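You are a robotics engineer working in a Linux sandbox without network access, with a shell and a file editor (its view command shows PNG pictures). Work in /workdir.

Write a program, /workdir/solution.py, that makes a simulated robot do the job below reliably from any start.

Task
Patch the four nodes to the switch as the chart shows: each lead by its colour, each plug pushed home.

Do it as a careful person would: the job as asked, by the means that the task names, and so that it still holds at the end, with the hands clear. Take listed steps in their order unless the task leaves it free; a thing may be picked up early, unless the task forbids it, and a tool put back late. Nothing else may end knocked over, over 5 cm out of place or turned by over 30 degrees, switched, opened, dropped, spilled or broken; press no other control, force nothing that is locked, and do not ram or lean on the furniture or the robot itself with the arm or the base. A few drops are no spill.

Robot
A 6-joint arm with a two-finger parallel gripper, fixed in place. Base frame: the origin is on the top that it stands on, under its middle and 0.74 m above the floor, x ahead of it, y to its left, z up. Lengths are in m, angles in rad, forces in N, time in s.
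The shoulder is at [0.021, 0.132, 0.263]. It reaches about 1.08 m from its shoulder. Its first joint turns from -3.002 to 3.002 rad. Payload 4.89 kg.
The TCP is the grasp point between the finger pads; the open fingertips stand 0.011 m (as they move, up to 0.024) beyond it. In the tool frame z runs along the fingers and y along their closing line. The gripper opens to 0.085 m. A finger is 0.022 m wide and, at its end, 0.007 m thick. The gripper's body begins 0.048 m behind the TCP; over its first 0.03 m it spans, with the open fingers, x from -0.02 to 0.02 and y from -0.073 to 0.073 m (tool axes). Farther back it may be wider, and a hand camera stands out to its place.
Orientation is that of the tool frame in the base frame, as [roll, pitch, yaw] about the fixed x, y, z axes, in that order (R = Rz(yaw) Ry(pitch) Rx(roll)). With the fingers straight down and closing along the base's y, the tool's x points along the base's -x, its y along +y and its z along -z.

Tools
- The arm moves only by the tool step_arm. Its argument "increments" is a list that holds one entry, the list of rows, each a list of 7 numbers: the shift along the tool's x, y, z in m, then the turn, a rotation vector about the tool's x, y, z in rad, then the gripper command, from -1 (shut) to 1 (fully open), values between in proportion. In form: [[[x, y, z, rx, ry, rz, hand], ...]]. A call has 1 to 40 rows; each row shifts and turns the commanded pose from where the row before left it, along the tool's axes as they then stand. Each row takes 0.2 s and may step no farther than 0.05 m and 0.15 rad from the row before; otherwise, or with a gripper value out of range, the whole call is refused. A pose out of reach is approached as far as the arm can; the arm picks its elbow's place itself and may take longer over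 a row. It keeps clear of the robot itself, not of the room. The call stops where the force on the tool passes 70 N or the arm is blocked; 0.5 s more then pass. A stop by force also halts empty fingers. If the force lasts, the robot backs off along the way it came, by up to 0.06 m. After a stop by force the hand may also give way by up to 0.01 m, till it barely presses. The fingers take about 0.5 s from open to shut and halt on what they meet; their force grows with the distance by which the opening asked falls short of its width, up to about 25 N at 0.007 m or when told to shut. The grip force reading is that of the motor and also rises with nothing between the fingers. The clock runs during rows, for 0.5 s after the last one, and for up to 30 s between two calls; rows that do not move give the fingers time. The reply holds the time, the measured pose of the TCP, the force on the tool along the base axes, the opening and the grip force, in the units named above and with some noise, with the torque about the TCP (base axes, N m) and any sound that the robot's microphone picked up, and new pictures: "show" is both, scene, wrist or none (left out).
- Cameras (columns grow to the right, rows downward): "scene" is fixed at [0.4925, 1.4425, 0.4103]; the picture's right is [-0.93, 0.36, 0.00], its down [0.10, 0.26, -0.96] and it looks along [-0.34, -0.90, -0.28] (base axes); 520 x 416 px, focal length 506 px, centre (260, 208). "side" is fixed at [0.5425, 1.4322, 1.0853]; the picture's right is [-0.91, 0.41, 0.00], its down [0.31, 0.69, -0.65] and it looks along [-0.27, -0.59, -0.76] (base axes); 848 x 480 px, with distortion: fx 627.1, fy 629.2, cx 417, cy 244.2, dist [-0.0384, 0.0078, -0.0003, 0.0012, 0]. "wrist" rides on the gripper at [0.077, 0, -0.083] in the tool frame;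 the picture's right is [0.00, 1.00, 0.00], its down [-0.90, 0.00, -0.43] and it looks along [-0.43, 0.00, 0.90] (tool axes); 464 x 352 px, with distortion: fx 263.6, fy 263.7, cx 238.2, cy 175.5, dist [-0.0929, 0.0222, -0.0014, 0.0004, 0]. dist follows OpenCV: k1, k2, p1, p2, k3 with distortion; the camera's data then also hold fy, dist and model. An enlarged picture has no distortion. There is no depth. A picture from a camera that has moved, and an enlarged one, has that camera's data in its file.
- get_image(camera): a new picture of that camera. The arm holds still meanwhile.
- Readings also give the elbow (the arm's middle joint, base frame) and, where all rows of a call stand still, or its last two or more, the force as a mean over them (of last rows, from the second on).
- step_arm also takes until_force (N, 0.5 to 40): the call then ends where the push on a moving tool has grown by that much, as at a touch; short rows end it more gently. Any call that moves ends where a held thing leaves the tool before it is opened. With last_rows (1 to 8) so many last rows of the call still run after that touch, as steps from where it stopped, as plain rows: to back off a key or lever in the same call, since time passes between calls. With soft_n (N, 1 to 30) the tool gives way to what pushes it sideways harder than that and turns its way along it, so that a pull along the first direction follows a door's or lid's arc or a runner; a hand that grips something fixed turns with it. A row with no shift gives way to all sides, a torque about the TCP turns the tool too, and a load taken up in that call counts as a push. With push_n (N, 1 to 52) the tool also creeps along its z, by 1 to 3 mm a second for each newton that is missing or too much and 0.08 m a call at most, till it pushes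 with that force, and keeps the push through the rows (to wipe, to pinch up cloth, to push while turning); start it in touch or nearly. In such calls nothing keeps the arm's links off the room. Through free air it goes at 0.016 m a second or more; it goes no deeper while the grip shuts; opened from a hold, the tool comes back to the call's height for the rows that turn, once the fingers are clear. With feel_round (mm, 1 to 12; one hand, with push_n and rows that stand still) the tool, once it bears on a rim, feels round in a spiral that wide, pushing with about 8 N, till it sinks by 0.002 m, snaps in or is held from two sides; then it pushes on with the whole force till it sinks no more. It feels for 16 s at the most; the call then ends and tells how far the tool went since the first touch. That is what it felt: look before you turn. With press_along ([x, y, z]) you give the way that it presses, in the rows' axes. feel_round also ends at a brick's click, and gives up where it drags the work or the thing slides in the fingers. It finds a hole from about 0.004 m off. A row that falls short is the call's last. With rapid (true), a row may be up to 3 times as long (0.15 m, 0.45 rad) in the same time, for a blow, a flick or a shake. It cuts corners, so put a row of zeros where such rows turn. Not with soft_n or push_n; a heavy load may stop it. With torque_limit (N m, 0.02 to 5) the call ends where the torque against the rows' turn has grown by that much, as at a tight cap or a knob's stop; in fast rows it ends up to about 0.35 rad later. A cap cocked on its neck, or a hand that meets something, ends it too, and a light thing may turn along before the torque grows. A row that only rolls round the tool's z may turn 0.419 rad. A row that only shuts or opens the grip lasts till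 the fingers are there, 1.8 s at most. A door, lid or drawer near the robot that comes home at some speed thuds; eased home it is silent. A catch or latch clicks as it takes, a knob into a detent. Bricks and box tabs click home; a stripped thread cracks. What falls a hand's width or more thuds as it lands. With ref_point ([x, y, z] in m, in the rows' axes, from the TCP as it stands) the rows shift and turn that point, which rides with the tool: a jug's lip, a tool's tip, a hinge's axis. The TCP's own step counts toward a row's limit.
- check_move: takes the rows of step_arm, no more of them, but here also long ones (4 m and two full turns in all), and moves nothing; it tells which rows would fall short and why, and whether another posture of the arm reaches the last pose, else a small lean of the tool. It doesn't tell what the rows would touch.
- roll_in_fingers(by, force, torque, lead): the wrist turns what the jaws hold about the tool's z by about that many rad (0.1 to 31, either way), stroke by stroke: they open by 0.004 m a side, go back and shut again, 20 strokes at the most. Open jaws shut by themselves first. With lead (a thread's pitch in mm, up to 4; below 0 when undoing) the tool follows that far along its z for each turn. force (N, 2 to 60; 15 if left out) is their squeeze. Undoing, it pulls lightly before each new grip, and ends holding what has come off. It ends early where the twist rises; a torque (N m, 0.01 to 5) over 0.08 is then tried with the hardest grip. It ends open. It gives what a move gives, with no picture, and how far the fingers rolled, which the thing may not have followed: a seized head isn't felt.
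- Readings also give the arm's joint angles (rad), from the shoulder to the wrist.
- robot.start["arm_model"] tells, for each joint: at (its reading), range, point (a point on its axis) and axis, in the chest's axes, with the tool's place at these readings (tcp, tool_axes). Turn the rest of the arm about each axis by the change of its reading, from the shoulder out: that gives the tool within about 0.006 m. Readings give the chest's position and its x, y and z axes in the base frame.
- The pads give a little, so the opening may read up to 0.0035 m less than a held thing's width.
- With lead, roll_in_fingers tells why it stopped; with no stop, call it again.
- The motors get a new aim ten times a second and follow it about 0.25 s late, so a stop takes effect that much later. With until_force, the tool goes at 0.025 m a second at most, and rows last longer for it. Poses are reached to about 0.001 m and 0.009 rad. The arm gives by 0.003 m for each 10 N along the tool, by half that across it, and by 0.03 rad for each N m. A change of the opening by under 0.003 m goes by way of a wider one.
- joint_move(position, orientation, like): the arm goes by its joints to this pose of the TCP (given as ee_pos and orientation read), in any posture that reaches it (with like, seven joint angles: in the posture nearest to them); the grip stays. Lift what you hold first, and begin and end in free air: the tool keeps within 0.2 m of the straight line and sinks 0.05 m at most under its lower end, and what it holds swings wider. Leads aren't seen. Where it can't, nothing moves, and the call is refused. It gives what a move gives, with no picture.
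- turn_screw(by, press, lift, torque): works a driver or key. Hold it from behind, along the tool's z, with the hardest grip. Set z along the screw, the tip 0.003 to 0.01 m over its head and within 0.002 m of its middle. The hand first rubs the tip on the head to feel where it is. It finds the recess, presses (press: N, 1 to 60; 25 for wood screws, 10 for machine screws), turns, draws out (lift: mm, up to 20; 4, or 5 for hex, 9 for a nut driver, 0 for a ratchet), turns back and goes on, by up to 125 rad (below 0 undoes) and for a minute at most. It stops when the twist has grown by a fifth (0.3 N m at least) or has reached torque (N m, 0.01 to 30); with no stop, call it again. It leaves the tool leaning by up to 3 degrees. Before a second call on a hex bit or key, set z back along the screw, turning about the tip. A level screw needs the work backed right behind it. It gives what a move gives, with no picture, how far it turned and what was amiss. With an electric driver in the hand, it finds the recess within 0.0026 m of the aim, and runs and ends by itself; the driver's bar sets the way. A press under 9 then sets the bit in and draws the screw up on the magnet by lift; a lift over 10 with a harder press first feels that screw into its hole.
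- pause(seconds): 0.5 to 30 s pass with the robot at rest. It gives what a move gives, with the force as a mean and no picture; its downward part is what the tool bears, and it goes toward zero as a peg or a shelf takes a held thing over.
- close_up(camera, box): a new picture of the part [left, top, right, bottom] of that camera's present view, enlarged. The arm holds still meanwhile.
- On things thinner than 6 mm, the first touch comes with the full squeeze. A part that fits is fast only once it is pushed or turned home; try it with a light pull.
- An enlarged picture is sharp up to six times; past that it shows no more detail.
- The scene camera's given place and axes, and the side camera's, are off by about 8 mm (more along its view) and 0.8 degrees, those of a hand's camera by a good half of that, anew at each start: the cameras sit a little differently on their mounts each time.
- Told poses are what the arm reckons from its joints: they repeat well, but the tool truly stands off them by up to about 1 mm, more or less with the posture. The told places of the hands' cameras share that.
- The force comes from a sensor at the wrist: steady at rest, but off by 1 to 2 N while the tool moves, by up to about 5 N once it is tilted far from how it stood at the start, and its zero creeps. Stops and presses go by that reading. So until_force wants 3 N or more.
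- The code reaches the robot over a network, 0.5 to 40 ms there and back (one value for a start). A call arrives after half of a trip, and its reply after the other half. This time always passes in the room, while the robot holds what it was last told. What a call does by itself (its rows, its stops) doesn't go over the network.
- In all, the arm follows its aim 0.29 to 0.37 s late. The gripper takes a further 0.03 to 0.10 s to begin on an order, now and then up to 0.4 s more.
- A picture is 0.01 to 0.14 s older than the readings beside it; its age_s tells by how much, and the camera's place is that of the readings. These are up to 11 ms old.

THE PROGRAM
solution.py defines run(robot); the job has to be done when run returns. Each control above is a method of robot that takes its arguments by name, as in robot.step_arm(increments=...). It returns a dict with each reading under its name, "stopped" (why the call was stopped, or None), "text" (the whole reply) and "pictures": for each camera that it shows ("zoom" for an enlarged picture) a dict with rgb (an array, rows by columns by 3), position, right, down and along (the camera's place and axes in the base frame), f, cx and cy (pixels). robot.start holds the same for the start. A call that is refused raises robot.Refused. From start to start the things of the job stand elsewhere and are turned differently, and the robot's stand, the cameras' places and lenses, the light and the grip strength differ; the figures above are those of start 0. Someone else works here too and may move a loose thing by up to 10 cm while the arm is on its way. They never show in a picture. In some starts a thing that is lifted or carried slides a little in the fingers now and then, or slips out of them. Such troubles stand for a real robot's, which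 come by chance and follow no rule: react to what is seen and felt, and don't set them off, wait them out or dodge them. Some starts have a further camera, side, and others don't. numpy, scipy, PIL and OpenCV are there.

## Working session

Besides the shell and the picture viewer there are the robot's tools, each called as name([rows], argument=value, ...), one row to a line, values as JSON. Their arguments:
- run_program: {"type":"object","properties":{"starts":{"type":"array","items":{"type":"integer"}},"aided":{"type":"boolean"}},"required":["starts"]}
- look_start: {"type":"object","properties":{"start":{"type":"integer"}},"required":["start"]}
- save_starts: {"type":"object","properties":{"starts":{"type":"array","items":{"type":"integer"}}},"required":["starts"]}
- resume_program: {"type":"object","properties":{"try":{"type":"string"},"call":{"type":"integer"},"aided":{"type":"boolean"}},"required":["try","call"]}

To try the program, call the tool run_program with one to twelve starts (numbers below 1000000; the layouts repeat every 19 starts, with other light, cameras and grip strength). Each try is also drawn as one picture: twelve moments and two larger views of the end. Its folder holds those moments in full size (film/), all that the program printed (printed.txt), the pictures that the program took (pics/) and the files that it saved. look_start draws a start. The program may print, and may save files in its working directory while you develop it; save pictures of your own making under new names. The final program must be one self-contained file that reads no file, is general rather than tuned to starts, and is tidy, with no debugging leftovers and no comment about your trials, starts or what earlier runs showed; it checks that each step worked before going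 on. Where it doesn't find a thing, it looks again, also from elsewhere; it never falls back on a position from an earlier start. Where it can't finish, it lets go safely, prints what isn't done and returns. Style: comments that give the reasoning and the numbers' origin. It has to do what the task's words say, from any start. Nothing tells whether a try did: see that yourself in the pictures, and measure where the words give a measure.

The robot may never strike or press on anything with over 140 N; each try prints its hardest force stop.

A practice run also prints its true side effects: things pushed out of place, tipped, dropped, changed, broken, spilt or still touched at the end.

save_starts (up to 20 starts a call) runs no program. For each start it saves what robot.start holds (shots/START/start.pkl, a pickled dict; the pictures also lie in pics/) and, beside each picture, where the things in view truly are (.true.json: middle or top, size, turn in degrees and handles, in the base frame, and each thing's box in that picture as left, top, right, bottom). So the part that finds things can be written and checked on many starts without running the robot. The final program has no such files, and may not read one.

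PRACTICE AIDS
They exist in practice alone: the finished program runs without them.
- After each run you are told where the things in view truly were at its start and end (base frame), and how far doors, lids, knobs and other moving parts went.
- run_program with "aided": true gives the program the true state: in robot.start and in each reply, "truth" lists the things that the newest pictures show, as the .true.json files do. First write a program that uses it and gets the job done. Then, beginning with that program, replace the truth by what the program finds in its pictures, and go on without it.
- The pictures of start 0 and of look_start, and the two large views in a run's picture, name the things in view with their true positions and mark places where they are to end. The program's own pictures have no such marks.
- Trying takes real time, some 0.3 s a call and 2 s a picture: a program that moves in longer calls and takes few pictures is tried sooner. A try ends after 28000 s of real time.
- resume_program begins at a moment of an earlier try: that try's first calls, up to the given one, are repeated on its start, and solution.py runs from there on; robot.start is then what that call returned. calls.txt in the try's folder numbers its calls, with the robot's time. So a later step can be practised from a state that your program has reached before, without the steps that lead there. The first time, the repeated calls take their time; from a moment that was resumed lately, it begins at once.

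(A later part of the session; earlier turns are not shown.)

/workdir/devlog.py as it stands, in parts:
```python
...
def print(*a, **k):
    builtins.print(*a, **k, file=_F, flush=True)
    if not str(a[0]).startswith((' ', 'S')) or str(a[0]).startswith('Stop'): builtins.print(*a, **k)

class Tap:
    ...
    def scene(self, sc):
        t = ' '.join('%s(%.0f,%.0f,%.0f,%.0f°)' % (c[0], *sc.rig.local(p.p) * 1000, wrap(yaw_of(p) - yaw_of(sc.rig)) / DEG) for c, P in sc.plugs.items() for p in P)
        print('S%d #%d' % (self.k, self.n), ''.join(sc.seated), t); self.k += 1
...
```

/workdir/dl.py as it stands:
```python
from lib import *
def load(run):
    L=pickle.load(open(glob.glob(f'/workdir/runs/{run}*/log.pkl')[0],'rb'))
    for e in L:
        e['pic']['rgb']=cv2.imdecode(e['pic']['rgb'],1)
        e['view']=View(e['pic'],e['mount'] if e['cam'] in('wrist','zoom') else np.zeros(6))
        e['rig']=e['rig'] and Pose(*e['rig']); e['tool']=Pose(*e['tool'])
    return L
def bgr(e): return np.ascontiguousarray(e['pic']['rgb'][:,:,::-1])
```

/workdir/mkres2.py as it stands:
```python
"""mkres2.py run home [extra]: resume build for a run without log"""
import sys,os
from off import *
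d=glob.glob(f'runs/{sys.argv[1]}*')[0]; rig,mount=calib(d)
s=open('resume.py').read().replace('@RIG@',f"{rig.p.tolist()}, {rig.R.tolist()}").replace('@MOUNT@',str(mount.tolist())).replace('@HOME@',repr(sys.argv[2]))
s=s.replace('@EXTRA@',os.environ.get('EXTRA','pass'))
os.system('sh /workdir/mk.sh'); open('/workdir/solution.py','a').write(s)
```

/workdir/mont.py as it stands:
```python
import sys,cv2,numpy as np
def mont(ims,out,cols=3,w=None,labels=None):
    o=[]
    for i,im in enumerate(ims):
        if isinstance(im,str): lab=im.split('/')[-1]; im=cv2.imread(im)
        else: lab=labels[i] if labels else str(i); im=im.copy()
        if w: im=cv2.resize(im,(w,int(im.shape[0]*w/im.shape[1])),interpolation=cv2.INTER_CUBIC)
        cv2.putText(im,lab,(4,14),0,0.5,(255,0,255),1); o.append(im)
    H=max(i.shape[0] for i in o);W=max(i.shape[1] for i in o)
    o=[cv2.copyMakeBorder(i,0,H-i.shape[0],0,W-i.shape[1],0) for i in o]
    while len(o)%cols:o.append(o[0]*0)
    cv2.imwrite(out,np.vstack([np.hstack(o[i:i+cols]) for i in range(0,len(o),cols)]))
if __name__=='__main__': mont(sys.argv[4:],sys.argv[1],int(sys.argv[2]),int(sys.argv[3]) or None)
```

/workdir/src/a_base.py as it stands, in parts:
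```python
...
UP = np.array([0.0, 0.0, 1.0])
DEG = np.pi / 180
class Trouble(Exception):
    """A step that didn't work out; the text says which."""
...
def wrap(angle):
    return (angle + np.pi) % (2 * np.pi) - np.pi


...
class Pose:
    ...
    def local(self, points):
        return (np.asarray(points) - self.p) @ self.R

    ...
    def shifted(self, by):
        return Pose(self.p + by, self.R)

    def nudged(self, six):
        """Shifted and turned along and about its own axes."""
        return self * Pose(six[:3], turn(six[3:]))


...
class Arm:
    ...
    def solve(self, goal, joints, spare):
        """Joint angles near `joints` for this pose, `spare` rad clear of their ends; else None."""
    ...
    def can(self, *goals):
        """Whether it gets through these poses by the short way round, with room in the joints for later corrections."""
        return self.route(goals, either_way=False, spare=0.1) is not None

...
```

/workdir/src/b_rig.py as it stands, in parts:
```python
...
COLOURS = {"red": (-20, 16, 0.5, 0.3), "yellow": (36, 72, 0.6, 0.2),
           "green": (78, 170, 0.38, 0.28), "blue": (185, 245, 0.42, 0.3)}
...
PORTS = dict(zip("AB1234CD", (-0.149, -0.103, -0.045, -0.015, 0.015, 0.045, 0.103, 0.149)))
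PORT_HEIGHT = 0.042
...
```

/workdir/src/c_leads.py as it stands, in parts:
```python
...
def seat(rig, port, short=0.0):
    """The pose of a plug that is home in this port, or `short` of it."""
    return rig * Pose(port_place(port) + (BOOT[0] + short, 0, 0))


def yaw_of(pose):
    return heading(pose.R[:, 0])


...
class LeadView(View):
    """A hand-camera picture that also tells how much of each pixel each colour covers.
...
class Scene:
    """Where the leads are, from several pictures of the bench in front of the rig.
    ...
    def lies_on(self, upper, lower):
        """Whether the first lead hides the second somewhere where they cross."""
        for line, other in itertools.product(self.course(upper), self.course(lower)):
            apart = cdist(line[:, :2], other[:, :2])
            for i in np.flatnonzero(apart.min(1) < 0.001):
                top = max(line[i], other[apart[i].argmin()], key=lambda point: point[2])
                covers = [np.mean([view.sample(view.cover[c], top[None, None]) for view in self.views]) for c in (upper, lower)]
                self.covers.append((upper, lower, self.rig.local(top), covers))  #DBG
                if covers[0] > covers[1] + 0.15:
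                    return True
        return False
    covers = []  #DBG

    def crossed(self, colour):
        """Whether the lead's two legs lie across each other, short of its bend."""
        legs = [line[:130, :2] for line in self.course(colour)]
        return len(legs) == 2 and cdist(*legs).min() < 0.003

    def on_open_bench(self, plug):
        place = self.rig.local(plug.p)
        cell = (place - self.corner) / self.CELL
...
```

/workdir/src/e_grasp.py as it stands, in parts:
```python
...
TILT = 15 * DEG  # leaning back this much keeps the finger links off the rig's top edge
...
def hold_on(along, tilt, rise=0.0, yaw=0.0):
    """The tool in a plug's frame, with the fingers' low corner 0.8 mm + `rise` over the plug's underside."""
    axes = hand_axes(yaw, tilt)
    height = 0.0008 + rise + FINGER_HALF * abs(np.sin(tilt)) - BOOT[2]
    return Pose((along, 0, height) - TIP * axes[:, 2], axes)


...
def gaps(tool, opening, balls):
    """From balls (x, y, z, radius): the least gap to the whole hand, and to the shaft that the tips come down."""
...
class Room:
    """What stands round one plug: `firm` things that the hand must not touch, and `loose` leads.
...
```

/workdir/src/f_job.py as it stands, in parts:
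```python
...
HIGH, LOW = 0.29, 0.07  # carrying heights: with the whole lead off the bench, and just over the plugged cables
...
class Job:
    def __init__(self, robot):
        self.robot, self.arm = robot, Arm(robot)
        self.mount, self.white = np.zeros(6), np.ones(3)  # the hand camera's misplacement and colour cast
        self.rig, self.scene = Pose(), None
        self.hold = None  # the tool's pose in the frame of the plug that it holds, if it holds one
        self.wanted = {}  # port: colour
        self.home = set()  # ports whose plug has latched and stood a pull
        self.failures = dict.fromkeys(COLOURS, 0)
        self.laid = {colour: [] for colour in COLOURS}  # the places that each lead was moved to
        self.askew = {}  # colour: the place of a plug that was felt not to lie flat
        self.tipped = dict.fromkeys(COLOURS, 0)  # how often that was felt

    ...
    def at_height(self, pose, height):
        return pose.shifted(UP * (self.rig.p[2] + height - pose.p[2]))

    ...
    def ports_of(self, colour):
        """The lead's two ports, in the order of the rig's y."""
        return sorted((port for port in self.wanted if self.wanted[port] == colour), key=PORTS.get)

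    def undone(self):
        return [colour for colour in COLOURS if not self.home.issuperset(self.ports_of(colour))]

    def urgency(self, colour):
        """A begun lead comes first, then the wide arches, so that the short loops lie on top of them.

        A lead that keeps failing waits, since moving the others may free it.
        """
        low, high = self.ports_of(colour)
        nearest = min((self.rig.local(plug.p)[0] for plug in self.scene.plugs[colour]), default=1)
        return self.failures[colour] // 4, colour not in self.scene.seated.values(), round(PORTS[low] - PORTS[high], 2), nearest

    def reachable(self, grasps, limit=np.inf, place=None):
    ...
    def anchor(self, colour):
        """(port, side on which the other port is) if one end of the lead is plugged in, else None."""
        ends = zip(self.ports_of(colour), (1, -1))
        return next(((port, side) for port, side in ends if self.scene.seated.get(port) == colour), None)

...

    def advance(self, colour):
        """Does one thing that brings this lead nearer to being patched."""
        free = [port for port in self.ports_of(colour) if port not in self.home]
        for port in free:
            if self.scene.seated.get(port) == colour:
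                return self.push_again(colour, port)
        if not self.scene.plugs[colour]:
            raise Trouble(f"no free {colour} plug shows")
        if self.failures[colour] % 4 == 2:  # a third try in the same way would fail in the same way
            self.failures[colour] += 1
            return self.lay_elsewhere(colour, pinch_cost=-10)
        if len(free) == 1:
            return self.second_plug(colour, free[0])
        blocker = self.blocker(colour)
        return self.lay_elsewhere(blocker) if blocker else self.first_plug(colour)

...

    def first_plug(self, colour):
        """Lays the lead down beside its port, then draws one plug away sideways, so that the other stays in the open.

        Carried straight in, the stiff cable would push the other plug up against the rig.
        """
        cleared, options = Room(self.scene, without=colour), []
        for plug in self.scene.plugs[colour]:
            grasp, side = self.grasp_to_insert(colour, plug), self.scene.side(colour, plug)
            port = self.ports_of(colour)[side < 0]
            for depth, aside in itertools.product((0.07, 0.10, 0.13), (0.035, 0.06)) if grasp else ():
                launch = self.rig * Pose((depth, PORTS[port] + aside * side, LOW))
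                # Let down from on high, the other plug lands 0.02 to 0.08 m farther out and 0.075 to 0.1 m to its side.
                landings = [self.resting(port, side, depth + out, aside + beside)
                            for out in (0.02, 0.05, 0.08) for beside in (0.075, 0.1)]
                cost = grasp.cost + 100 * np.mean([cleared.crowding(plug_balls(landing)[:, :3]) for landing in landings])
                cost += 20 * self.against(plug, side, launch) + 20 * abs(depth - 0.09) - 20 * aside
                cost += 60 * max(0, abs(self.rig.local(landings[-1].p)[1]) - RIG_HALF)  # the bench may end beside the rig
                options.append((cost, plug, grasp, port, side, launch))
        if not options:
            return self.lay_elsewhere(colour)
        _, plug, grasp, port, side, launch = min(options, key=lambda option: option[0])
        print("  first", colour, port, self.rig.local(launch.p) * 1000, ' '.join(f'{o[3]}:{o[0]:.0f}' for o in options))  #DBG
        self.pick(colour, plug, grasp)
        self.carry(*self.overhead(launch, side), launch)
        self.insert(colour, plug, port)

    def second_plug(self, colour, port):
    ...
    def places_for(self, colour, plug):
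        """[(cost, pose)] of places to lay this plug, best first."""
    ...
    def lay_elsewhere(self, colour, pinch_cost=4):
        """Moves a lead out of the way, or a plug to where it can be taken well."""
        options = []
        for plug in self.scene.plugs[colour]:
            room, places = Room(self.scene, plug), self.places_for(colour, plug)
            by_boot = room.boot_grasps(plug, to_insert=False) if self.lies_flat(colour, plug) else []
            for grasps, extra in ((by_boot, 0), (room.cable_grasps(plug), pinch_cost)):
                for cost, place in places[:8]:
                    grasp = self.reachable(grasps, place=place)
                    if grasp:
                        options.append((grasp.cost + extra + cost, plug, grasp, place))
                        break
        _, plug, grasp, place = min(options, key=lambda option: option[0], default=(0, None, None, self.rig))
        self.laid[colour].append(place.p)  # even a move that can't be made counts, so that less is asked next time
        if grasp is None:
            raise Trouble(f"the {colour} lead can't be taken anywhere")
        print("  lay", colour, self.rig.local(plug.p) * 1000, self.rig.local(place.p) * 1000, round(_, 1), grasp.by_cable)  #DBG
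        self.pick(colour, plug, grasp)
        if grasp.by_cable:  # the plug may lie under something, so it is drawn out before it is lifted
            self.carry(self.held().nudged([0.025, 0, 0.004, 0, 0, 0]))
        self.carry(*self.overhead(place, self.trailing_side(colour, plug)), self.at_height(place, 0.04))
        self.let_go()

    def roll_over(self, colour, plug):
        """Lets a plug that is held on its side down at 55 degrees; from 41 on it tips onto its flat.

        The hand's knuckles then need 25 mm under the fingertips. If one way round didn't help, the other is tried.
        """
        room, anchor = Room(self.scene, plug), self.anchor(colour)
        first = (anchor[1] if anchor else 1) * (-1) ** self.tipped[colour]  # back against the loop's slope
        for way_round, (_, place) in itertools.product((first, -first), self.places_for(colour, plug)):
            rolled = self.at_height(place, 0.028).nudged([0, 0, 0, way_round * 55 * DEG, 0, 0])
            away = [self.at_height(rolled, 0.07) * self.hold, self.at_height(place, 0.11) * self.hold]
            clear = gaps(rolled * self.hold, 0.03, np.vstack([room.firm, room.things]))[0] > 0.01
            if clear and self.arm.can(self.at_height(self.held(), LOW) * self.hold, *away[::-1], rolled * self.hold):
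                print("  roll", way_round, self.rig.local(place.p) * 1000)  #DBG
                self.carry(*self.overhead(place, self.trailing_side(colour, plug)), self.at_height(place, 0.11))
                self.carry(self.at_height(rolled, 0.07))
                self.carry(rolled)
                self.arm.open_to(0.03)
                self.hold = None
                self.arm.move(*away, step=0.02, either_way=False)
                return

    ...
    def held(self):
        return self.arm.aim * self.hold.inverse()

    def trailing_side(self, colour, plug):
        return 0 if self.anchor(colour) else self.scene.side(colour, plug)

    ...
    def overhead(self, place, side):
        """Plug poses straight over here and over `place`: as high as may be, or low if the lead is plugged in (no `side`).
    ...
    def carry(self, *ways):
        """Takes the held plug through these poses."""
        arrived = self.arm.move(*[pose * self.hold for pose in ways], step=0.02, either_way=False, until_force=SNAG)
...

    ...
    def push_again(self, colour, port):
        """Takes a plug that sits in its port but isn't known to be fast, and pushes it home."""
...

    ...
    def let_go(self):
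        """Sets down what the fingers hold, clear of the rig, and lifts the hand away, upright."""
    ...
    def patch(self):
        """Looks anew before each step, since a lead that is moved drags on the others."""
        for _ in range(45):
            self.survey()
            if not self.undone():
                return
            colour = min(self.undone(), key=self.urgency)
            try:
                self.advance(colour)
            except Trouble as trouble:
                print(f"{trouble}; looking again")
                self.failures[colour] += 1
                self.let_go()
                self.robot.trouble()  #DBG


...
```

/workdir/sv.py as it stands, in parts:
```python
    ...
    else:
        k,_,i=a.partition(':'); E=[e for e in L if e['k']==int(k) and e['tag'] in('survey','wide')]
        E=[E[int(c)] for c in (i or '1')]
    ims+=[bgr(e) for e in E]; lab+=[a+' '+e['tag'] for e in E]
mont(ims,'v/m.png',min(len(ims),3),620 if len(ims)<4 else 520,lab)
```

View /workdir/v/m.png

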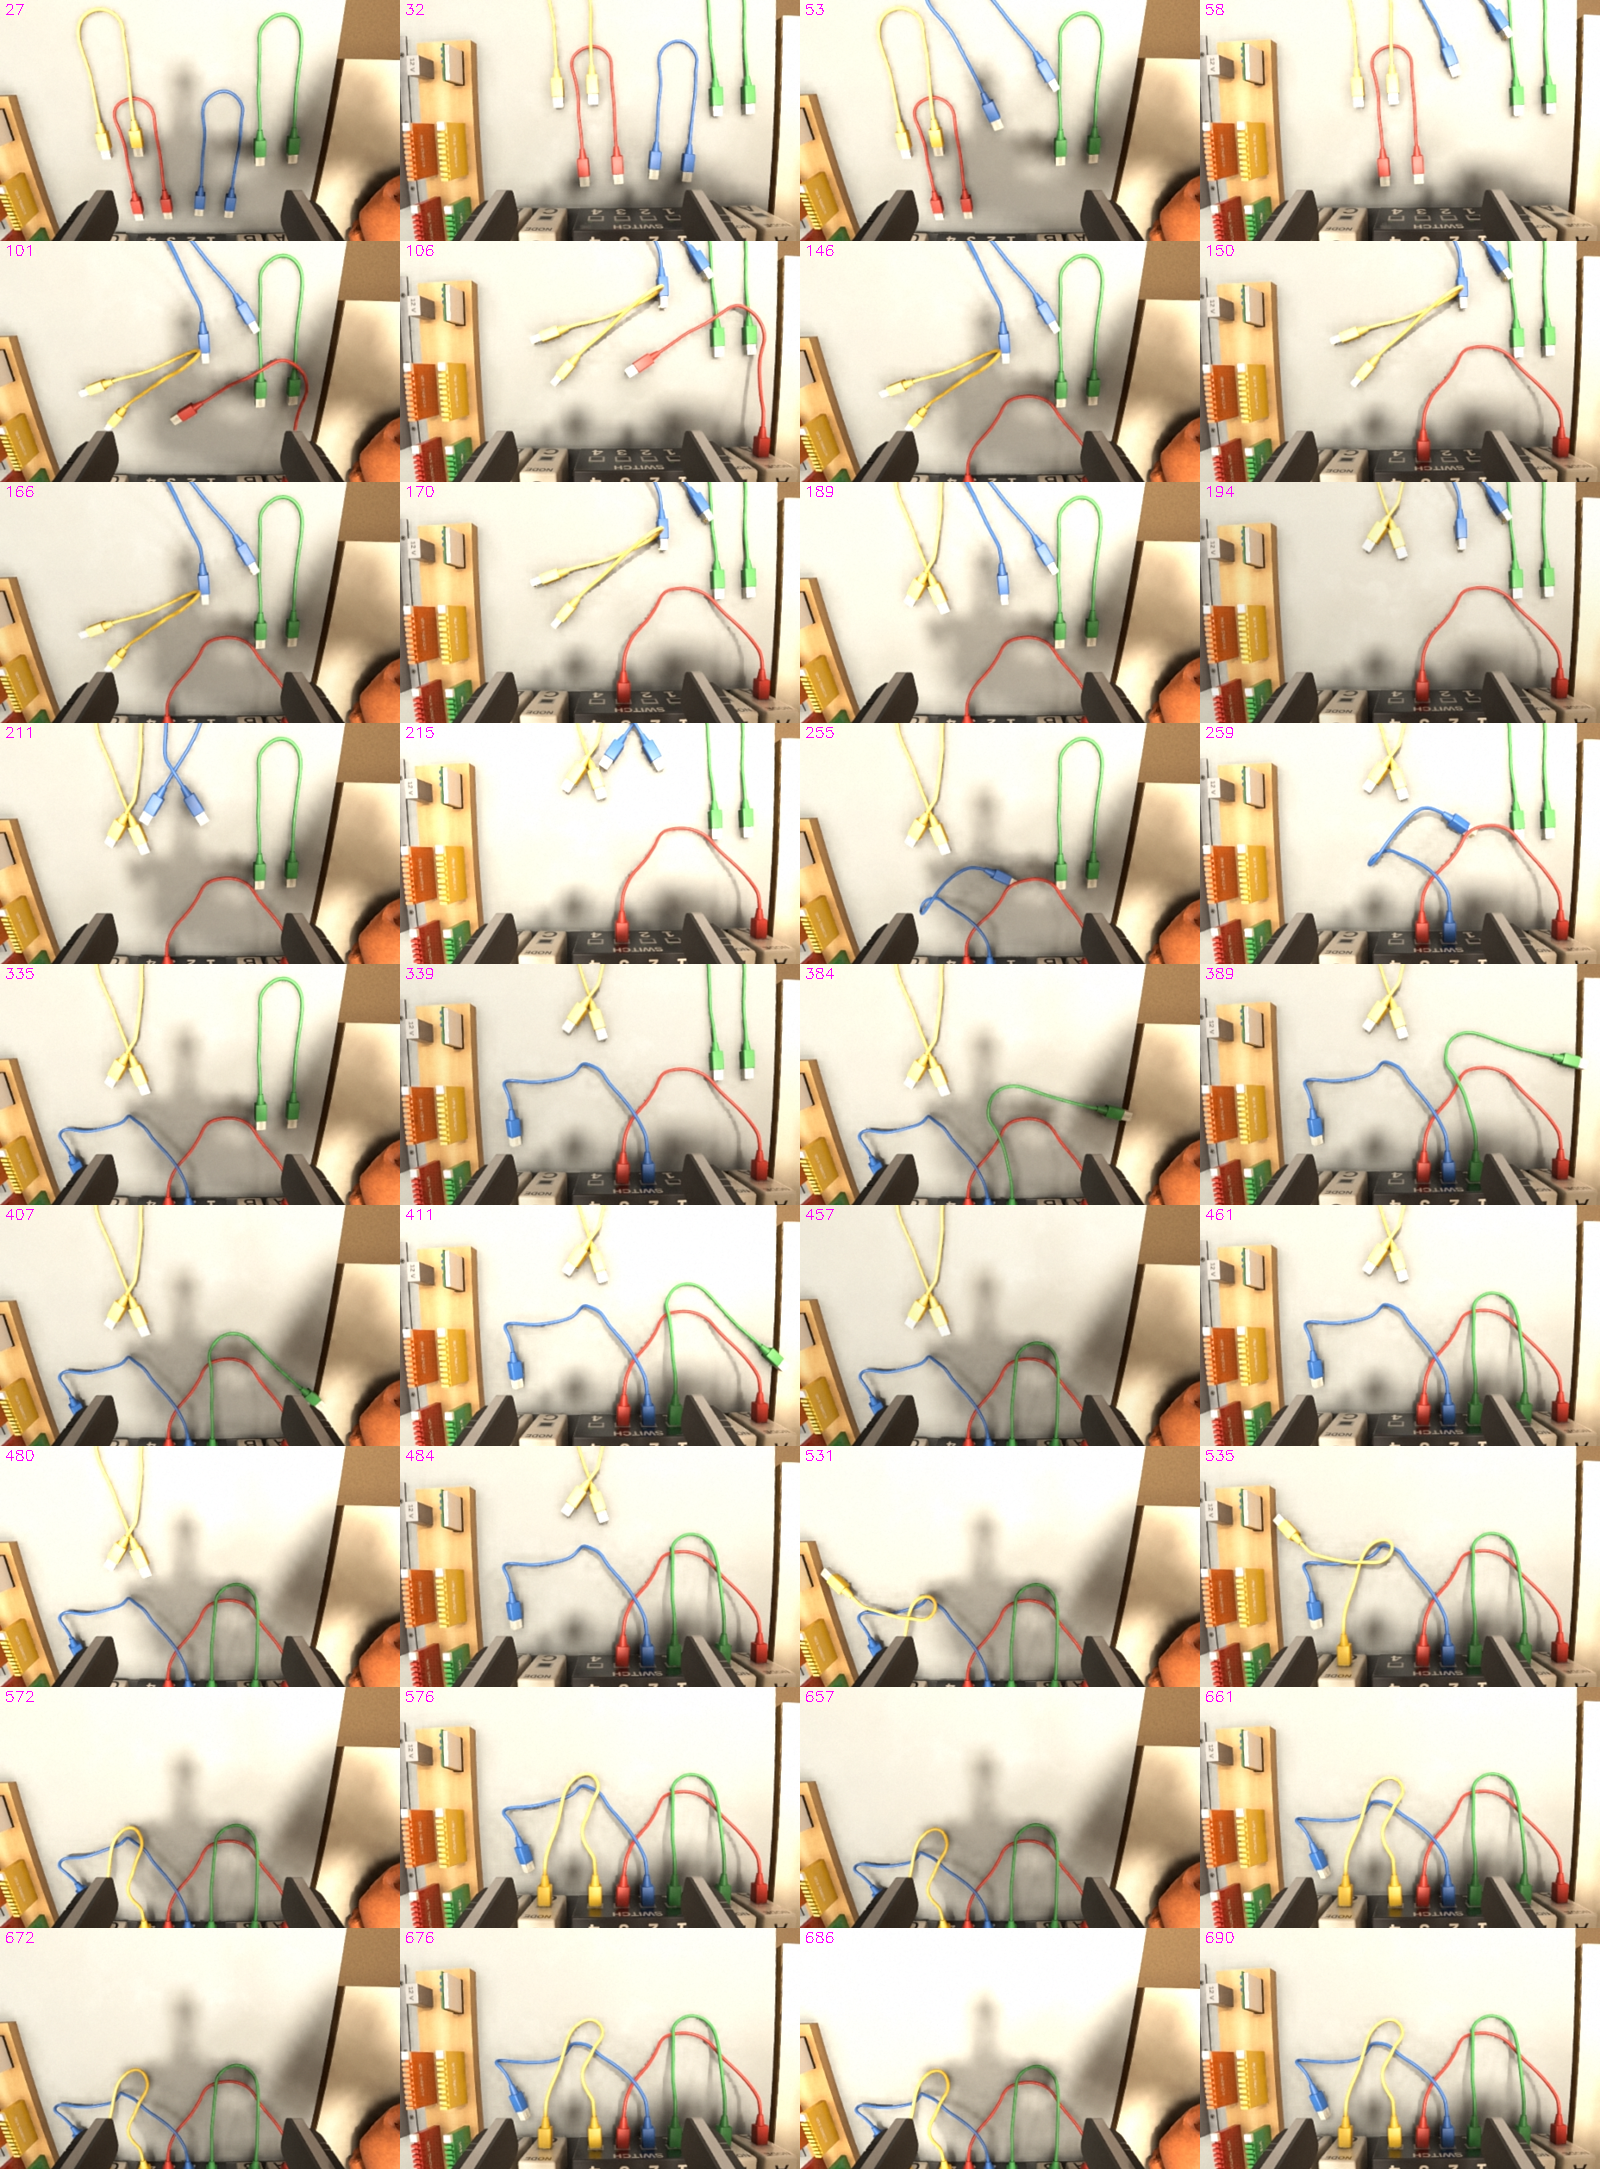

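```bash
cd /workdir; cp -r src old/src5; python - <<'E'
import re
p='src/f_job.py'; s=open(p).read()
def rep(a,b):
    global s
    assert s.count(a)==1,(s.count(a),a)
    s=s.replace(a,b)
rep('''        self.askew = {}''','''        self.last_side = {}  # colour: on which side of the plug that was laid last the rest of the lead lies
        self.askew = {}''')
rep('''        A lead that keeps failing waits, since moving the others may free it.
        """
        low, high = self.ports_of(colour)
        nearest = min((self.rig.local(plug.p)[0] for plug in self.scene.plugs[colour]), default=1)
        return self.failures[colour] // 4, colour not in self.scene.seated.values(), round(PORTS[low] - PORTS[high], 2), nearest
''','''        A lead that keeps failing waits, since moving the others may free it; a begun one less readily,
        since further loops may cover its free plug.
        """
        (low, high), begun = self.ports_of(colour), colour in self.scene.seated.values()
        nearest = min((self.rig.local(plug.p)[0] for plug in self.scene.plugs[colour]), default=1)
        return self.failures[colour] // (8 if begun else 4), not begun, round(PORTS[low] - PORTS[high], 2), nearest

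    def next_lead(self):
        """(colour of the lead to handle now, whether it is only to be laid out of another one's way)."""
        wanted = min(self.undone(), key=self.urgency)
        movable = [colour for colour, plugs in self.scene.plugs.items()
                   if plugs and not self.anchor(colour) and len(self.laid[colour]) < 3]
        blocker = None if self.anchor(wanted) else self.blocker(wanted, movable)
        colour = blocker or wanted
        for _ in movable:  # lifted from under another lead, it would flip that one over
            colour = next((upper for upper in movable if (upper, colour) in self.scene.piled), colour)
        return colour, bool(blocker) or colour != wanted

    def blocker(self, colour, movable):
        """The outermost of the movable leads with a plug where this lead's loop will lie, if there is one."""
        low, high = (PORTS[port] for port in self.ports_of(colour))
        depth = 0.185 - 0.27 * (high - low)  # loops reach 0.16 m out over a span of 0.06, and 0.13 over 0.16
        places = [(self.rig.local(plug.p), other) for other in movable if other != colour for plug in self.scene.plugs[other]]
        inside = [(x, other) for (x, y, _), other in places if x < depth and low - 0.035 < y < high + 0.035]
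        return max(inside)[1] if inside else None

    def takeable(self, colour):
        """The lead's loose plugs. Of crossed legs only the top one, laid last, may be lifted, or the cable coils."""
        plugs = self.scene.plugs[colour]
        on_top = [plug for plug in plugs if self.scene.side(colour, plug) == self.last_side.get(colour)]
        return on_top if on_top and len(self.laid[colour]) < 4 and self.scene.crossed(colour) else plugs
''')
a=s.index('    def advance(self, colour):'); b=s.index('    def first_plug(self')
s=s[:a]+'''    def advance(self, colour, in_the_way):
        """Does one thing with this lead that brings the job nearer to its end."""
        free = [port for port in self.ports_of(colour) if port not in self.home]
        for port in free:
            if self.scene.seated.get(port) == colour:
                return self.push_again(colour, port)
        if not self.scene.plugs[colour]:
            raise Trouble(f"no free {colour} plug shows")
        if self.failures[colour] % 4 == 2:  # a third try in the same way would fail in the same way
            self.failures[colour] += 1
            return self.lay_elsewhere(colour, pinch_cost=-10)
        if in_the_way:
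            return self.lay_elsewhere(colour)
        return self.second_plug(colour, free[0]) if len(free) == 1 else self.first_plug(colour)

'''+s[b:]
rep('''        cleared, options = Room(self.scene, without=colour), []
        for plug in self.scene.plugs[colour]:''','''        cleared, options = Room(self.scene, without=colour), []
        for plug in self.takeable(colour):''')
rep('''        options = []
        for plug in self.scene.plugs[colour]:''','''        options = []
        for plug in self.takeable(colour):''')
rep('''        self.carry(*self.overhead(place, self.trailing_side(colour, plug)), self.at_height(place, 0.04))
        self.let_go()
''','''        # A pinched lead hangs straight down; it is let down aslant, so that its other plug lands beside the place.
        side = self.last_side[colour] = self.trailing_side(colour, plug)
        landing = place.nudged([0, 0.06 * side * grasp.by_cable, 0, 0, 0, 0])
        self.carry(*self.overhead(landing, side), self.at_height(place, 0.04))
        self.let_go()
''')
rep('''            colour = min(self.undone(), key=self.urgency)
            try:
                self.advance(colour)
''','''            colour, in_the_way = self.next_lead()
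            print("  next", colour, in_the_way, self.scene.piled or "", [c for c in COLOURS if self.scene.crossed(c)] or "")  #DBG
            try:
                self.advance(colour, in_the_way)
''')
open(p,'w').write(s)
p='src/c_leads.py'; s=open(p).read()
rep('''                self.covers.append((upper, lower, self.rig.local(top), covers))  #DBG
''','')
rep('''    covers = []  #DBG
''','')
open(p,'w').write(s)
E
cat runs/024_start203/details.txt | head -60
```

```text
S0 #8 A32 y(198,68,10,-36°) y(191,45,6,17°) g(143,-106,6,6°) g(146,-148,6,5°) b(137,-30,11,60°)
exp 20 0.6666666666666666
  above [-1.5 -0.1 -2.5] 1 5 0.247 False  gentle 0.0152  cost 0.7 grip 0.0132 [-0.   0.2  1.5]
the blue plug didn't lie flat
force [ 0.  -0.5  1.1] 0.0128
  skip 0.1 0.17 0.19
S1 #37 A32 y(198,65,6,-34°) y(196,34,6,32°) g(143,-107,6,6°) g(146,-148,6,5°) b(268,60,12,-113°)
exp 20 0.0
  above [-2.9 -2.  -1.3] 1 23 0.218 False  gentle 0.0152  cost 0.0 grip 0.0149 [ 0.1 -0.   1.3]
force [ 0.3 -0.5  1.6] 0.0149
  skip 0.1 0.17 0.19
S2 #65 A32 y(198,64,6,-32°) y(196,34,6,32°) g(143,-107,6,6°) g(146,-148,6,5°) b(272,60,11,-124°)
Stopped: end
home ['2', '3', 'A']
```

```bash
cd /workdir; cat runs/023_start203/details.txt | head -50; cat lib.py
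```

```text
S0 #8 A32 y(198,68,9,-37°) y(191,45,6,17°) g(143,-106,6,6°) g(146,-148,6,5°) b(137,-30,11,60°)
  above [-1.6 -0.1 -2.5] 1 5 0.249 False  gentle 0.0152  cost 0.7 grip 0.0136 [0.1 0.2 1.5]
the blue plug was on its side in the fingers; looking again
   [21 stop: stopped in row 8: the force on the tool changed by as much as was aske]
  skip 0.1 0.17 0.19
S1 #37 A32 y(198,68,10,-36°) y(191,45,6,17°) g(143,-106,6,6°) g(146,-148,6,5°) b(66,145,11,8°)
  above [-2.6  0.1 -1.9] -1 31 0.263 False  gentle 0.0149  cost 0.0 grip 0.0136 [ 0.2 -0.4  1.9]
  rig 4/ [-0.3 -0.2 -0.5 -0.2]  hover D [-8.3 -2.9 -6.5] -4.8 0.229 across 0.1
  push 14/0 13/4 12/6 12/9 feel 13/11 False [13.4  8.6  6.1] pull -0.2 4.6
the blue plug was on its side in the fingers; looking again
   [69 stop: stopped in row 8: the force on the tool changed by as much as was aske]
  skip 0.1 0.17 0.19
S2 #85 A32 y(198,68,10,-37°) y(191,45,6,17°) g(144,-106,6,6°) g(146,-148,6,5°) b(59,146,6,13°)
  lay blue [ 58.6 146.    6. ] [60. 65.  6.] -9.4 True
   [89 stop: stopped in row 6: the force on the tool changed by as much as was aske]
the fingers met something beside the blue plug; looking again
  skip 0.1 0.17 0.19
S3 #105 A32 y(199,67,10,-37°) y(191,45,6,17°) g(143,-106,6,6°) g(146,-148,6,5°) b(59,83,18,44°)
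  first green 1 [100. -80.  70.] 1:0 1:1 1:0 1:1 1:1 1:2 B:7 B:6 B:7 B:9 B:6 B:10
  above [-0.3  0.5  0. ] 0 1 0.021 True  gentle 0.0152  cost 0.0 grip 0.0144 [-0.2  0.8  1.1]
  heights [290, 290]  rig 14/ [-1.   0.3  0.   0.3]  hover 1 [-1.2 -2.1 -0.4] -2.4 0.017 across 0.5
  push 14/0 11/2 8/4 7/5 7/6 6/8 6/10 5/12 2/9 True [ 2.2  0.2 -0.4] pull -6.6 0.3
  skip 0.1 0.17 0.19
S4 #152 A312 y(199,68,9,-37°) y(191,45,6,17°) g(148,-177,6,79°) b(59,83,18,44°)
  lay green [ 148.3 -177.4    6. ] [  60. -185.    6.] 0.9 False
  above [1.1 1.7 0. ] 0 -1 0.039 True  gentle 0.0152  cost 0.9 grip 0.0144 [-0.3  0.5  1.1]
  heights [70, 70]  rig /B4/4CD/ [ 2.  -0.3  0.1 -0.3]  skip 0.1 0.17 0.19
S5 #179 A312 y(198,67,6,-36°) y(191,44,6,16°) g(72,-186,6,51°) b(59,83,18,43°)
  above [0.9 0.2 0. ] -1 0 0.02 True  gentle 0.0152  cost 0.0 grip 0.0144 [ 0.1 -0.1  1.2]
  rig /B [ 0.  -0.4  0.  -0.4]  hover B [-1.9 -2.3 -1.7] -3.0 0.014 across 0.2
  push 14/0 11/0 9/3 6/4 5/5 4/7 4/8 3/11 1/10 -0/9 True [-0.4 -0.1 -0.3] pull -4.5 0.3
  skip 0.1 0.17 0.19
S6 #226 A3B12 y(198,67,10,-37°) y(191,44,6,17°) b(59,84,18,43°)
  first yellow 4 [100.  80.  70.] 4:6 4:13 4:6 4:12 4:6 4:13
  above [0.8 0.9 0.6] -3 -2 0.111 False   [232 stop: stopped in row 5: the force on the tool changed by as much as was aske]
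  gentle 0.0149  cost 3.4 grip 0.0 [-0.6  0.8  1.7]
the fingers didn't close on the yellow lead as they should; looking again
  rig /4/4CD/ [-1.6  0.4  0.1  0.4]  skip 0.1 0.17 0.19
S7 #250 A3B12 y(188,46,6,20°) y(193,74,10,-31°) b(59,84,18,43°)
  lay yellow [192.7  74.2   9.8] [190.   67.5   6. ] 2.2 False
  above [-1.3 -0.2 -1.5] 1 -6 0.035 False  gentle 0.0149  cost 2.1 grip 0.0144 [-0.3 -0.5  1.2]
  heights [290, 265, 290]   [261 stop: stopped in row 5: the force on the tool changed by as much as was aske]
  skip 0.1 0.17 0.19
S8 #277 A3B12 y(191,65,6,-8°) y(184,111,6,6°) b(59,84,18,43°)
  first yellow C [130.  68.  70.] 4:3 4:9 4:3 4:9 4:3 4:10 C:7 C:6 C:3 C:5 C:2 C:2
  above [-0.  -0.8  0. ] 2 0 0.022 True  gentle 0.0144  cost 0.4 grip 0.0144 [-0.4  0.5  1.3]
  heights [190, 290, 290]  hover C [-2.6 -2.  -2.7] -2.4 0.018 across 0.1
  push 15/0 11/2 9/4 7/4 6/4 6/6 5/8 4/11 4/12 2/12 0/11 True [ 0.1  0.3 -0.1] pull -7.3 0.3
  skip 0.1 0.17 0.19
S9 #327 A3CB12 y(156,-9,6,63°) b(59,88,14,49°)
import glob,pickle,time
for f in sorted(glob.glob('/workdir/src/[a-y]_*.py')): exec(compile(open(f).read(),f,'exec'))
from mont import mont
np.set_printoptions(precision=4,suppress=True,linewidth=170)

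def plug_pose(p, yaw, pitch):
    """A positive pitch lifts the cable's end."""
    return Pose(p, turn(yaw * UP) @ turn([0, -pitch, 0]))
```

```bash
cd /workdir; ls shots | tr '\n' ' '; cat > t22.py <<'E'
from dl import *
L=load('023_start203')
E=[e for e in L if e['k']==1 and e['tag']=='survey'] ; 
print([(e['k'],e['tag'],e['n']) for e in L[:24]])
s=pickle.load(open('shots/13/start.pkl','rb'))
class R: start=s
job=Job(R); e=E[-1]; job.rig=e['rig']; job.mount=e['mount']
V=[LeadView(e['pic'],e['mount'],e['white'],e['tool']) for e in E[:4]]
job.scene=Scene(V,job.rig,set('A32')); job.wanted=dict(zip('A3B1C4D2', ['red'] * 2 + ['green'] * 2 + ['yellow'] * 2 + ['blue'] * 2))
job.hold=hold_on(0.003,TILT); arm=job.arm
above=seat(job.rig,'D',0.055).shifted((LOW-PORT_HEIGHT)*UP)
goal=above*job.hold
route=arm.route([job.at_height(goal,0.3),goal]); j=arm.joints
for p in route: j=arm.solve(p,j,0.02)
print(j, arm.model['range'].T, job.rig.p, yaw_of(job.rig))
arm.reading=dict(s); arm.reading['joint angles']=j; arm.aim=goal
plug=job.scene.plugs['blue'][0]; room=Room(job.scene,plug)
for w in (1,-1):
  for c,place in job.places_for('blue',plug):
    rolled=job.at_height(place,0.028).nudged([0,0,0,w*55*DEG,0,0])
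    away=[job.at_height(rolled,0.07)*job.hold, job.at_height(place,0.11)*job.hold]
    print(w,round(c,1),job.rig.local(place.p)*1000,round(gaps(rolled*job.hold,0.03,np.vstack([room.firm,room.things]))[0],3),arm.can(job.at_height(job.held(),LOW)*job.hold),arm.can(away[1]),arm.can(*away[::-1]),arm.can(*away[::-1],rolled*job.hold))
E
python t22.py
```

```text
0 1 10 11 12 13 14 15 16 17 18 2 3 4 5 6 7 8 9 [(0, 'survey', 2), (0, 'survey', 4), (0, 'survey', 6), (0, 'survey', 8), (1, 'above', 11), (1, 'above', 12), (1, 'survey', 25), (1, 'survey', 27), (1, 'survey', 29), (1, 'survey', 31), (1, 'wide', 33), (1, 'wide', 35), (1, 'wide', 37), (2, 'above', 40), (2, 'above', 41), (2, 'hoverD', 49), (2, 'hoverD', 50), (2, 'survey', 73), (2, 'survey', 75), (2, 'survey', 77), (2, 'survey', 79), (2, 'wide', 81), (2, 'wide', 83), (2, 'wide', 85)]Traceback (most recent call last):
  File "/workdir/t22.py", line 14, in <module>
    for p in route: j=arm.solve(p,j,0.02)
             ^^^^^
TypeError: 'NoneType' object is not iterable
```

```bash
cd /workdir; sed -i 's/^route=.*/print(job.rig.p, yaw_of(job.rig), goal.p, arm.pose.p); route=arm.route([e["tool"],job.at_height(goal,0.11),goal]); j=arm.joints/' t22.py; python t22.py
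```

```text
[(0, 'survey', 2), (0, 'survey', 4), (0, 'survey', 6), (0, 'survey', 8), (1, 'above', 11), (1, 'above', 12), (1, 'survey', 25), (1, 'survey', 27), (1, 'survey', 29), (1, 'survey', 31), (1, 'wide', 33), (1, 'wide', 35), (1, 'wide', 37), (2, 'above', 40), (2, 'above', 41), (2, 'hoverD', 49), (2, 'hoverD', 50), (2, 'survey', 73), (2, 'survey', 75), (2, 'survey', 77), (2, 'survey', 79), (2, 'wide', 81), (2, 'wide', 83), (2, 'wide', 85)]
[0.0986 0.7393 0.0002] -0.01316808405951118 [0.1762 0.8873 0.091 ] [0.6005 0.2961 0.3211]
[ 1.2207  1.2715  0.      0.439   1.6224  1.324  -1.9179] [[-2.9671 -1.6581  0.      0.0349 -1.1519 -2.9671 -3.0543]
 [ 2.9671  1.9548  0.      2.8623  4.7648  2.9671  3.0543]] [0.0986 0.7393 0.0002] -0.01316808405951118Traceback (most recent call last):
  File "/workdir/t22.py", line 17, in <module>
    plug=job.scene.plugs['blue'][0]; room=Room(job.scene,plug)
         ~~~~~~~~~~~~~~~~~~~~~~~^^^
IndexError: list index out of range
```

```bash
cd /workdir; python - <<'E'
s=open('t22.py').read()
s=s.replace("E=[e for e in L if e['k']==1 and e['tag']=='survey']","E=[e for e in L if e['k']==2 and e['tag']=='survey']")
open('t22.py','w').write(s)
E
python t22.py | tail -26
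```

```text
[(0, 'survey', 2), (0, 'survey', 4), (0, 'survey', 6), (0, 'survey', 8), (1, 'above', 11), (1, 'above', 12), (1, 'survey', 25), (1, 'survey', 27), (1, 'survey', 29), (1, 'survey', 31), (1, 'wide', 33), (1, 'wide', 35), (1, 'wide', 37), (2, 'above', 40), (2, 'above', 41), (2, 'hoverD', 49), (2, 'hoverD', 50), (2, 'survey', 73), (2, 'survey', 75), (2, 'survey', 77), (2, 'survey', 79), (2, 'wide', 81), (2, 'wide', 83), (2, 'wide', 85)]
[0.0982 0.7391 0.0002] -0.012482784587700881 [0.1757 0.8871 0.091 ] [0.6005 0.2961 0.3211]
[ 1.2213  1.2702  0.      0.4417  1.6237  1.324  -1.9181] [[-2.9671 -1.6581  0.      0.0349 -1.1519 -2.9671 -3.0543]
 [ 2.9671  1.9548  0.      2.8623  4.7648  2.9671  3.0543]] [0.0982 0.7391 0.0002] -0.012482784587700881Traceback (most recent call last):
  File "/workdir/t22.py", line 17, in <module>
    plug=job.scene.plugs['blue'][0]; room=Room(job.scene,plug)
         ~~~~~~~~~~~~~~~~~~~~~~~^^^
IndexError: list index out of range
```

```bash
cd /workdir; python - <<'E'
s=open('t22.py').read()
s=s.replace("e['tag']=='survey']","e['tag'] in('survey','wide')]").replace("for e in E[:4]]","for e in E]").replace("set('A32'))","set('A32'),True)")
open('t22.py','w').write(s)
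E
python t22.py | tail -24
```

```text
1 0.0 [60. 65.  6.] -0.019 True True True True
1 0.0 [60. 95.  6.] -0.036 True True True True
1 0.0 [90. 65.  6.] -0.017 True True True True
1 0.0 [90. 95.  6.] -0.038 True True True True
1 0.0 [ 90. 125.   6.] -0.045 True True True True
1 0.0 [120.  65.   6.] -0.019 True True True True
1 0.0 [120.  95.   6.] -0.037 True True True True
1 0.0 [120. 125.   6.] -0.041 True True True True
1 0.0 [150. 125.   6.] -0.025 True True True True
1 0.2 [150.  95.   6.] -0.025 True True True True
1 1.4 [150.  65.   6.] -0.013 True True True True
1 5.0 [ 60. 125.   6.] -0.044 True True True True
-1 0.0 [60. 65.  6.] 0.004 True True False False
-1 0.0 [60. 95.  6.] -0.002 True True False False
-1 0.0 [90. 65.  6.] 0.017 True True False False
-1 0.0 [90. 95.  6.] 0.016 True True False False
-1 0.0 [ 90. 125.   6.] 0.035 True True False False
-1 0.0 [120.  65.   6.] 0.044 True True False False
-1 0.0 [120.  95.   6.] 0.067 True True False False
-1 0.0 [120. 125.   6.] 0.054 True True False False
-1 0.0 [150. 125.   6.] 0.06 True True False False
-1 0.2 [150.  95.   6.] 0.083 True True False False
-1 1.4 [150.  65.   6.] 0.086 True True False False
-1 5.0 [ 60. 125.   6.] -0.007 True True False False
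```

```bash
cd /workdir; python - <<'E'
s=open('t22.py').read()
a=s.index('for w in (1,-1)')
s=s[:a]+'''
for w in (1,-1):
 for yaw in (0,-45,45,-90,90):
  out=''
  for c,place in job.places_for('blue',plug):
    place=place.nudged([0,0,0,0,0,yaw*DEG])
    rolled=job.at_height(place,0.028).nudged([0,0,0,w*55*DEG,0,0])
    away=[job.at_height(rolled,0.07)*job.hold, job.at_height(place,0.11)*job.hold]
    g=gaps(rolled*job.hold,0.03,np.vstack([room.firm,room.things]))[0]>0.01
    out+=' '+'-g'[int(g)]+'-c'[int(arm.can(*away[::-1],rolled*job.hold))]
  print(w,yaw,out)
print([round(wrap(yaw_of(p)-yaw_of(job.rig))/DEG) for c,p in job.places_for('blue',plug)])
'''
open('t22.py','w').write(s)
E
python t22.py | tail -11
```

```text
1 0  -c -c -c -c -c -c -c -c -c -c -c -c
1 -45  -c -c -c -c -c -c -c -c -c -c -c -c
1 45  gc gc gc gc -c gc gc -c gc gc gc gc
1 -90  -c -- -c -- -- -- -- -- -- -- -- --
1 90  g- g- g- gc g- g- gc g- g- gc gc g-
-1 0  -- -- g- g- g- g- g- g- g- g- g- --
-1 -45  gc gc gc gc gc gc gc gc gc gc gc gc
-1 45  -- -- -- -- -- -- -- -- -- -- -- --
-1 -90  gc gc gc gc -c gc gc gc gc gc gc -c
-1 90  -- -- -- -- -- -- -- -- -- -- -- --
[-27, -38, -38, -53, -67, -50, -68, -75, -75, -75, -61, -48]
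```

```bash
cd /workdir; python - <<'E'
p='src/f_job.py'; s=open(p).read()
def rep(a,b):
    global s
    assert s.count(a)==1,(s.count(a),a)
    s=s.replace(a,b)
rep('''        for way_round, (_, place) in itertools.product((first, -first), self.places_for(colour, plug)):
            rolled''','''        for way_round, yaw, (_, place) in itertools.product((first, -first), (0, 45, -45), self.places_for(colour, plug)[:12]):
            place = place.nudged([0, 0, 0, 0, 0, yaw * DEG])
            rolled''')
open(p,'w').write(s)
E
python mkres2.py 022_start203 A32 && tail -15 solution.py
```

```text
    def dump(self):
        pickle.dump(LOG, open('log.pkl', 'wb'))


# ---- development only: picks up the state of a logged run
def run(robot):
    robot = Tap(robot); job = Job(robot); robot.job = job
    job.rig = Pose([0.09862271656338475, 0.7392880704800933, 0.00019493531751177886], [[0.9999133020338861, 0.013167703508609756, 0.0], [-0.013167703508609756, 0.9999133020338861, 0.0], [0.0, 0.0, 1.0]]); job.mount = np.array([0.0040270335895541635, 0.001878732064868235, 0.0037491917451251645, 0.0008572526286916213, 0.003853354171298846, 0.00046768802865557413]); job.home = set('A32'); job.scene = 0
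    job.wanted = dict(zip('A3B1C4D2', ['red'] * 2 + ['green'] * 2 + ['yellow'] * 2 + ['blue'] * 2))
    try:
        pass
        job.patch()
    except Trouble as t: print('Stopped:', t)
    finally: robot.dump()
    print('home', sorted(job.home))
```

resume_program(try="022_start203", call=221, aided=true)

```text
start 203: the program ran to its end; ended at 1126 s after 361 calls; force stops 0; side effects: none; picture: runs/025_start203/film.png
truly, at the start (base frame, m): red patch lead middle [0.245, 0.788, 0.003]; red patch plug middle [0.155, 0.76, 0.006], turned 93.0 degrees; red patch plug middle [0.152, 0.803, 0.006], turned 93.0 degrees; green patch lead middle [0.332, 0.618, 0.003]; green patch plug middle [0.242, 0.592, 0.006], turned 94.0 degrees; green patch plug middle [0.24, 0.635, 0.006], turned 94.0 degrees; yellow patch lead middle [0.344, 0.816, 0.003]; yellow patch plug middle [0.255, 0.79, 0.007], turned 92.0 degrees; yellow patch plug middle [0.252, 0.833, 0.006], turned 93.0 degrees; blue patch lead middle [0.249, 0.684, 0.003]; blue patch plug middle [0.156, 0.67, 0.006], turned 85.0 degrees; blue patch plug middle [0.16, 0.713, 0.006], turned 85.0 degrees; orange t-shirt middle [0.127, 0.393, 0.03], its own corners (two of the hem, then the upper outer ends) [[0.162, 0.382, 0.002], [0.152, 0.324, 0.002], [0.171, 0.361, 0.023], [0.092, 0.393, 0.001]], the middle of its top edge [0.093, 0.33, 0.002], 21% lying open; patch rig middle [0.048, 0.742, 0.04], turned 89.0 degrees
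truly, at the end (base frame, m): red patch lead middle [0.188, 0.674, 0.021]; red patch plug middle [0.11, 0.756, 0.042], turned 87.0 degrees; green patch lead middle [0.197, 0.666, 0.023]; green patch plug middle [0.109, 0.639, 0.042], turned 89.0 degrees; green patch plug middle [0.11, 0.697, 0.042], turned 89.0 degrees; yellow patch lead middle [0.199, 0.854, 0.012]; yellow patch plug middle [0.111, 0.845, 0.042], turned 90.0 degrees; yellow patch plug middle [0.194, 0.754, 0.007], turned 171.0 degrees; blue patch lead middle [0.177, 0.824, 0.027]; blue patch plug middle [0.11, 0.728, 0.042], turned 92.0 degrees; blue patch plug middle [0.111, 0.89, 0.042], turned -94.0 degrees; yellow node module middle [0.178, 0.955, 0.031], turned 90.0 degrees; power module middle [0.278, 0.955, 0.026], turned 90.0 degrees; module holder middle [0.176, 0.976, 0.007], turned 90.0 degrees; orange node module middle [0.178, 0.997, 0.031], turned 90.0 degrees; grey relay middle [0.278, 0.997, 0.023], turned 90.0 degrees
the blue plug didn't lie flat; looking again
the fingers met something beside the yellow plug; looking again
a pose is out of reach; looking again
a pose is out of reach; looking again
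the fingers met something beside the yellow plug; looking again
a pose is out of reach; looking again
a pose is out of reach; looking again
Stopped: too many troubles (dev)
home ['1', '2', '3', 'A', 'B', 'C', 'D']
```

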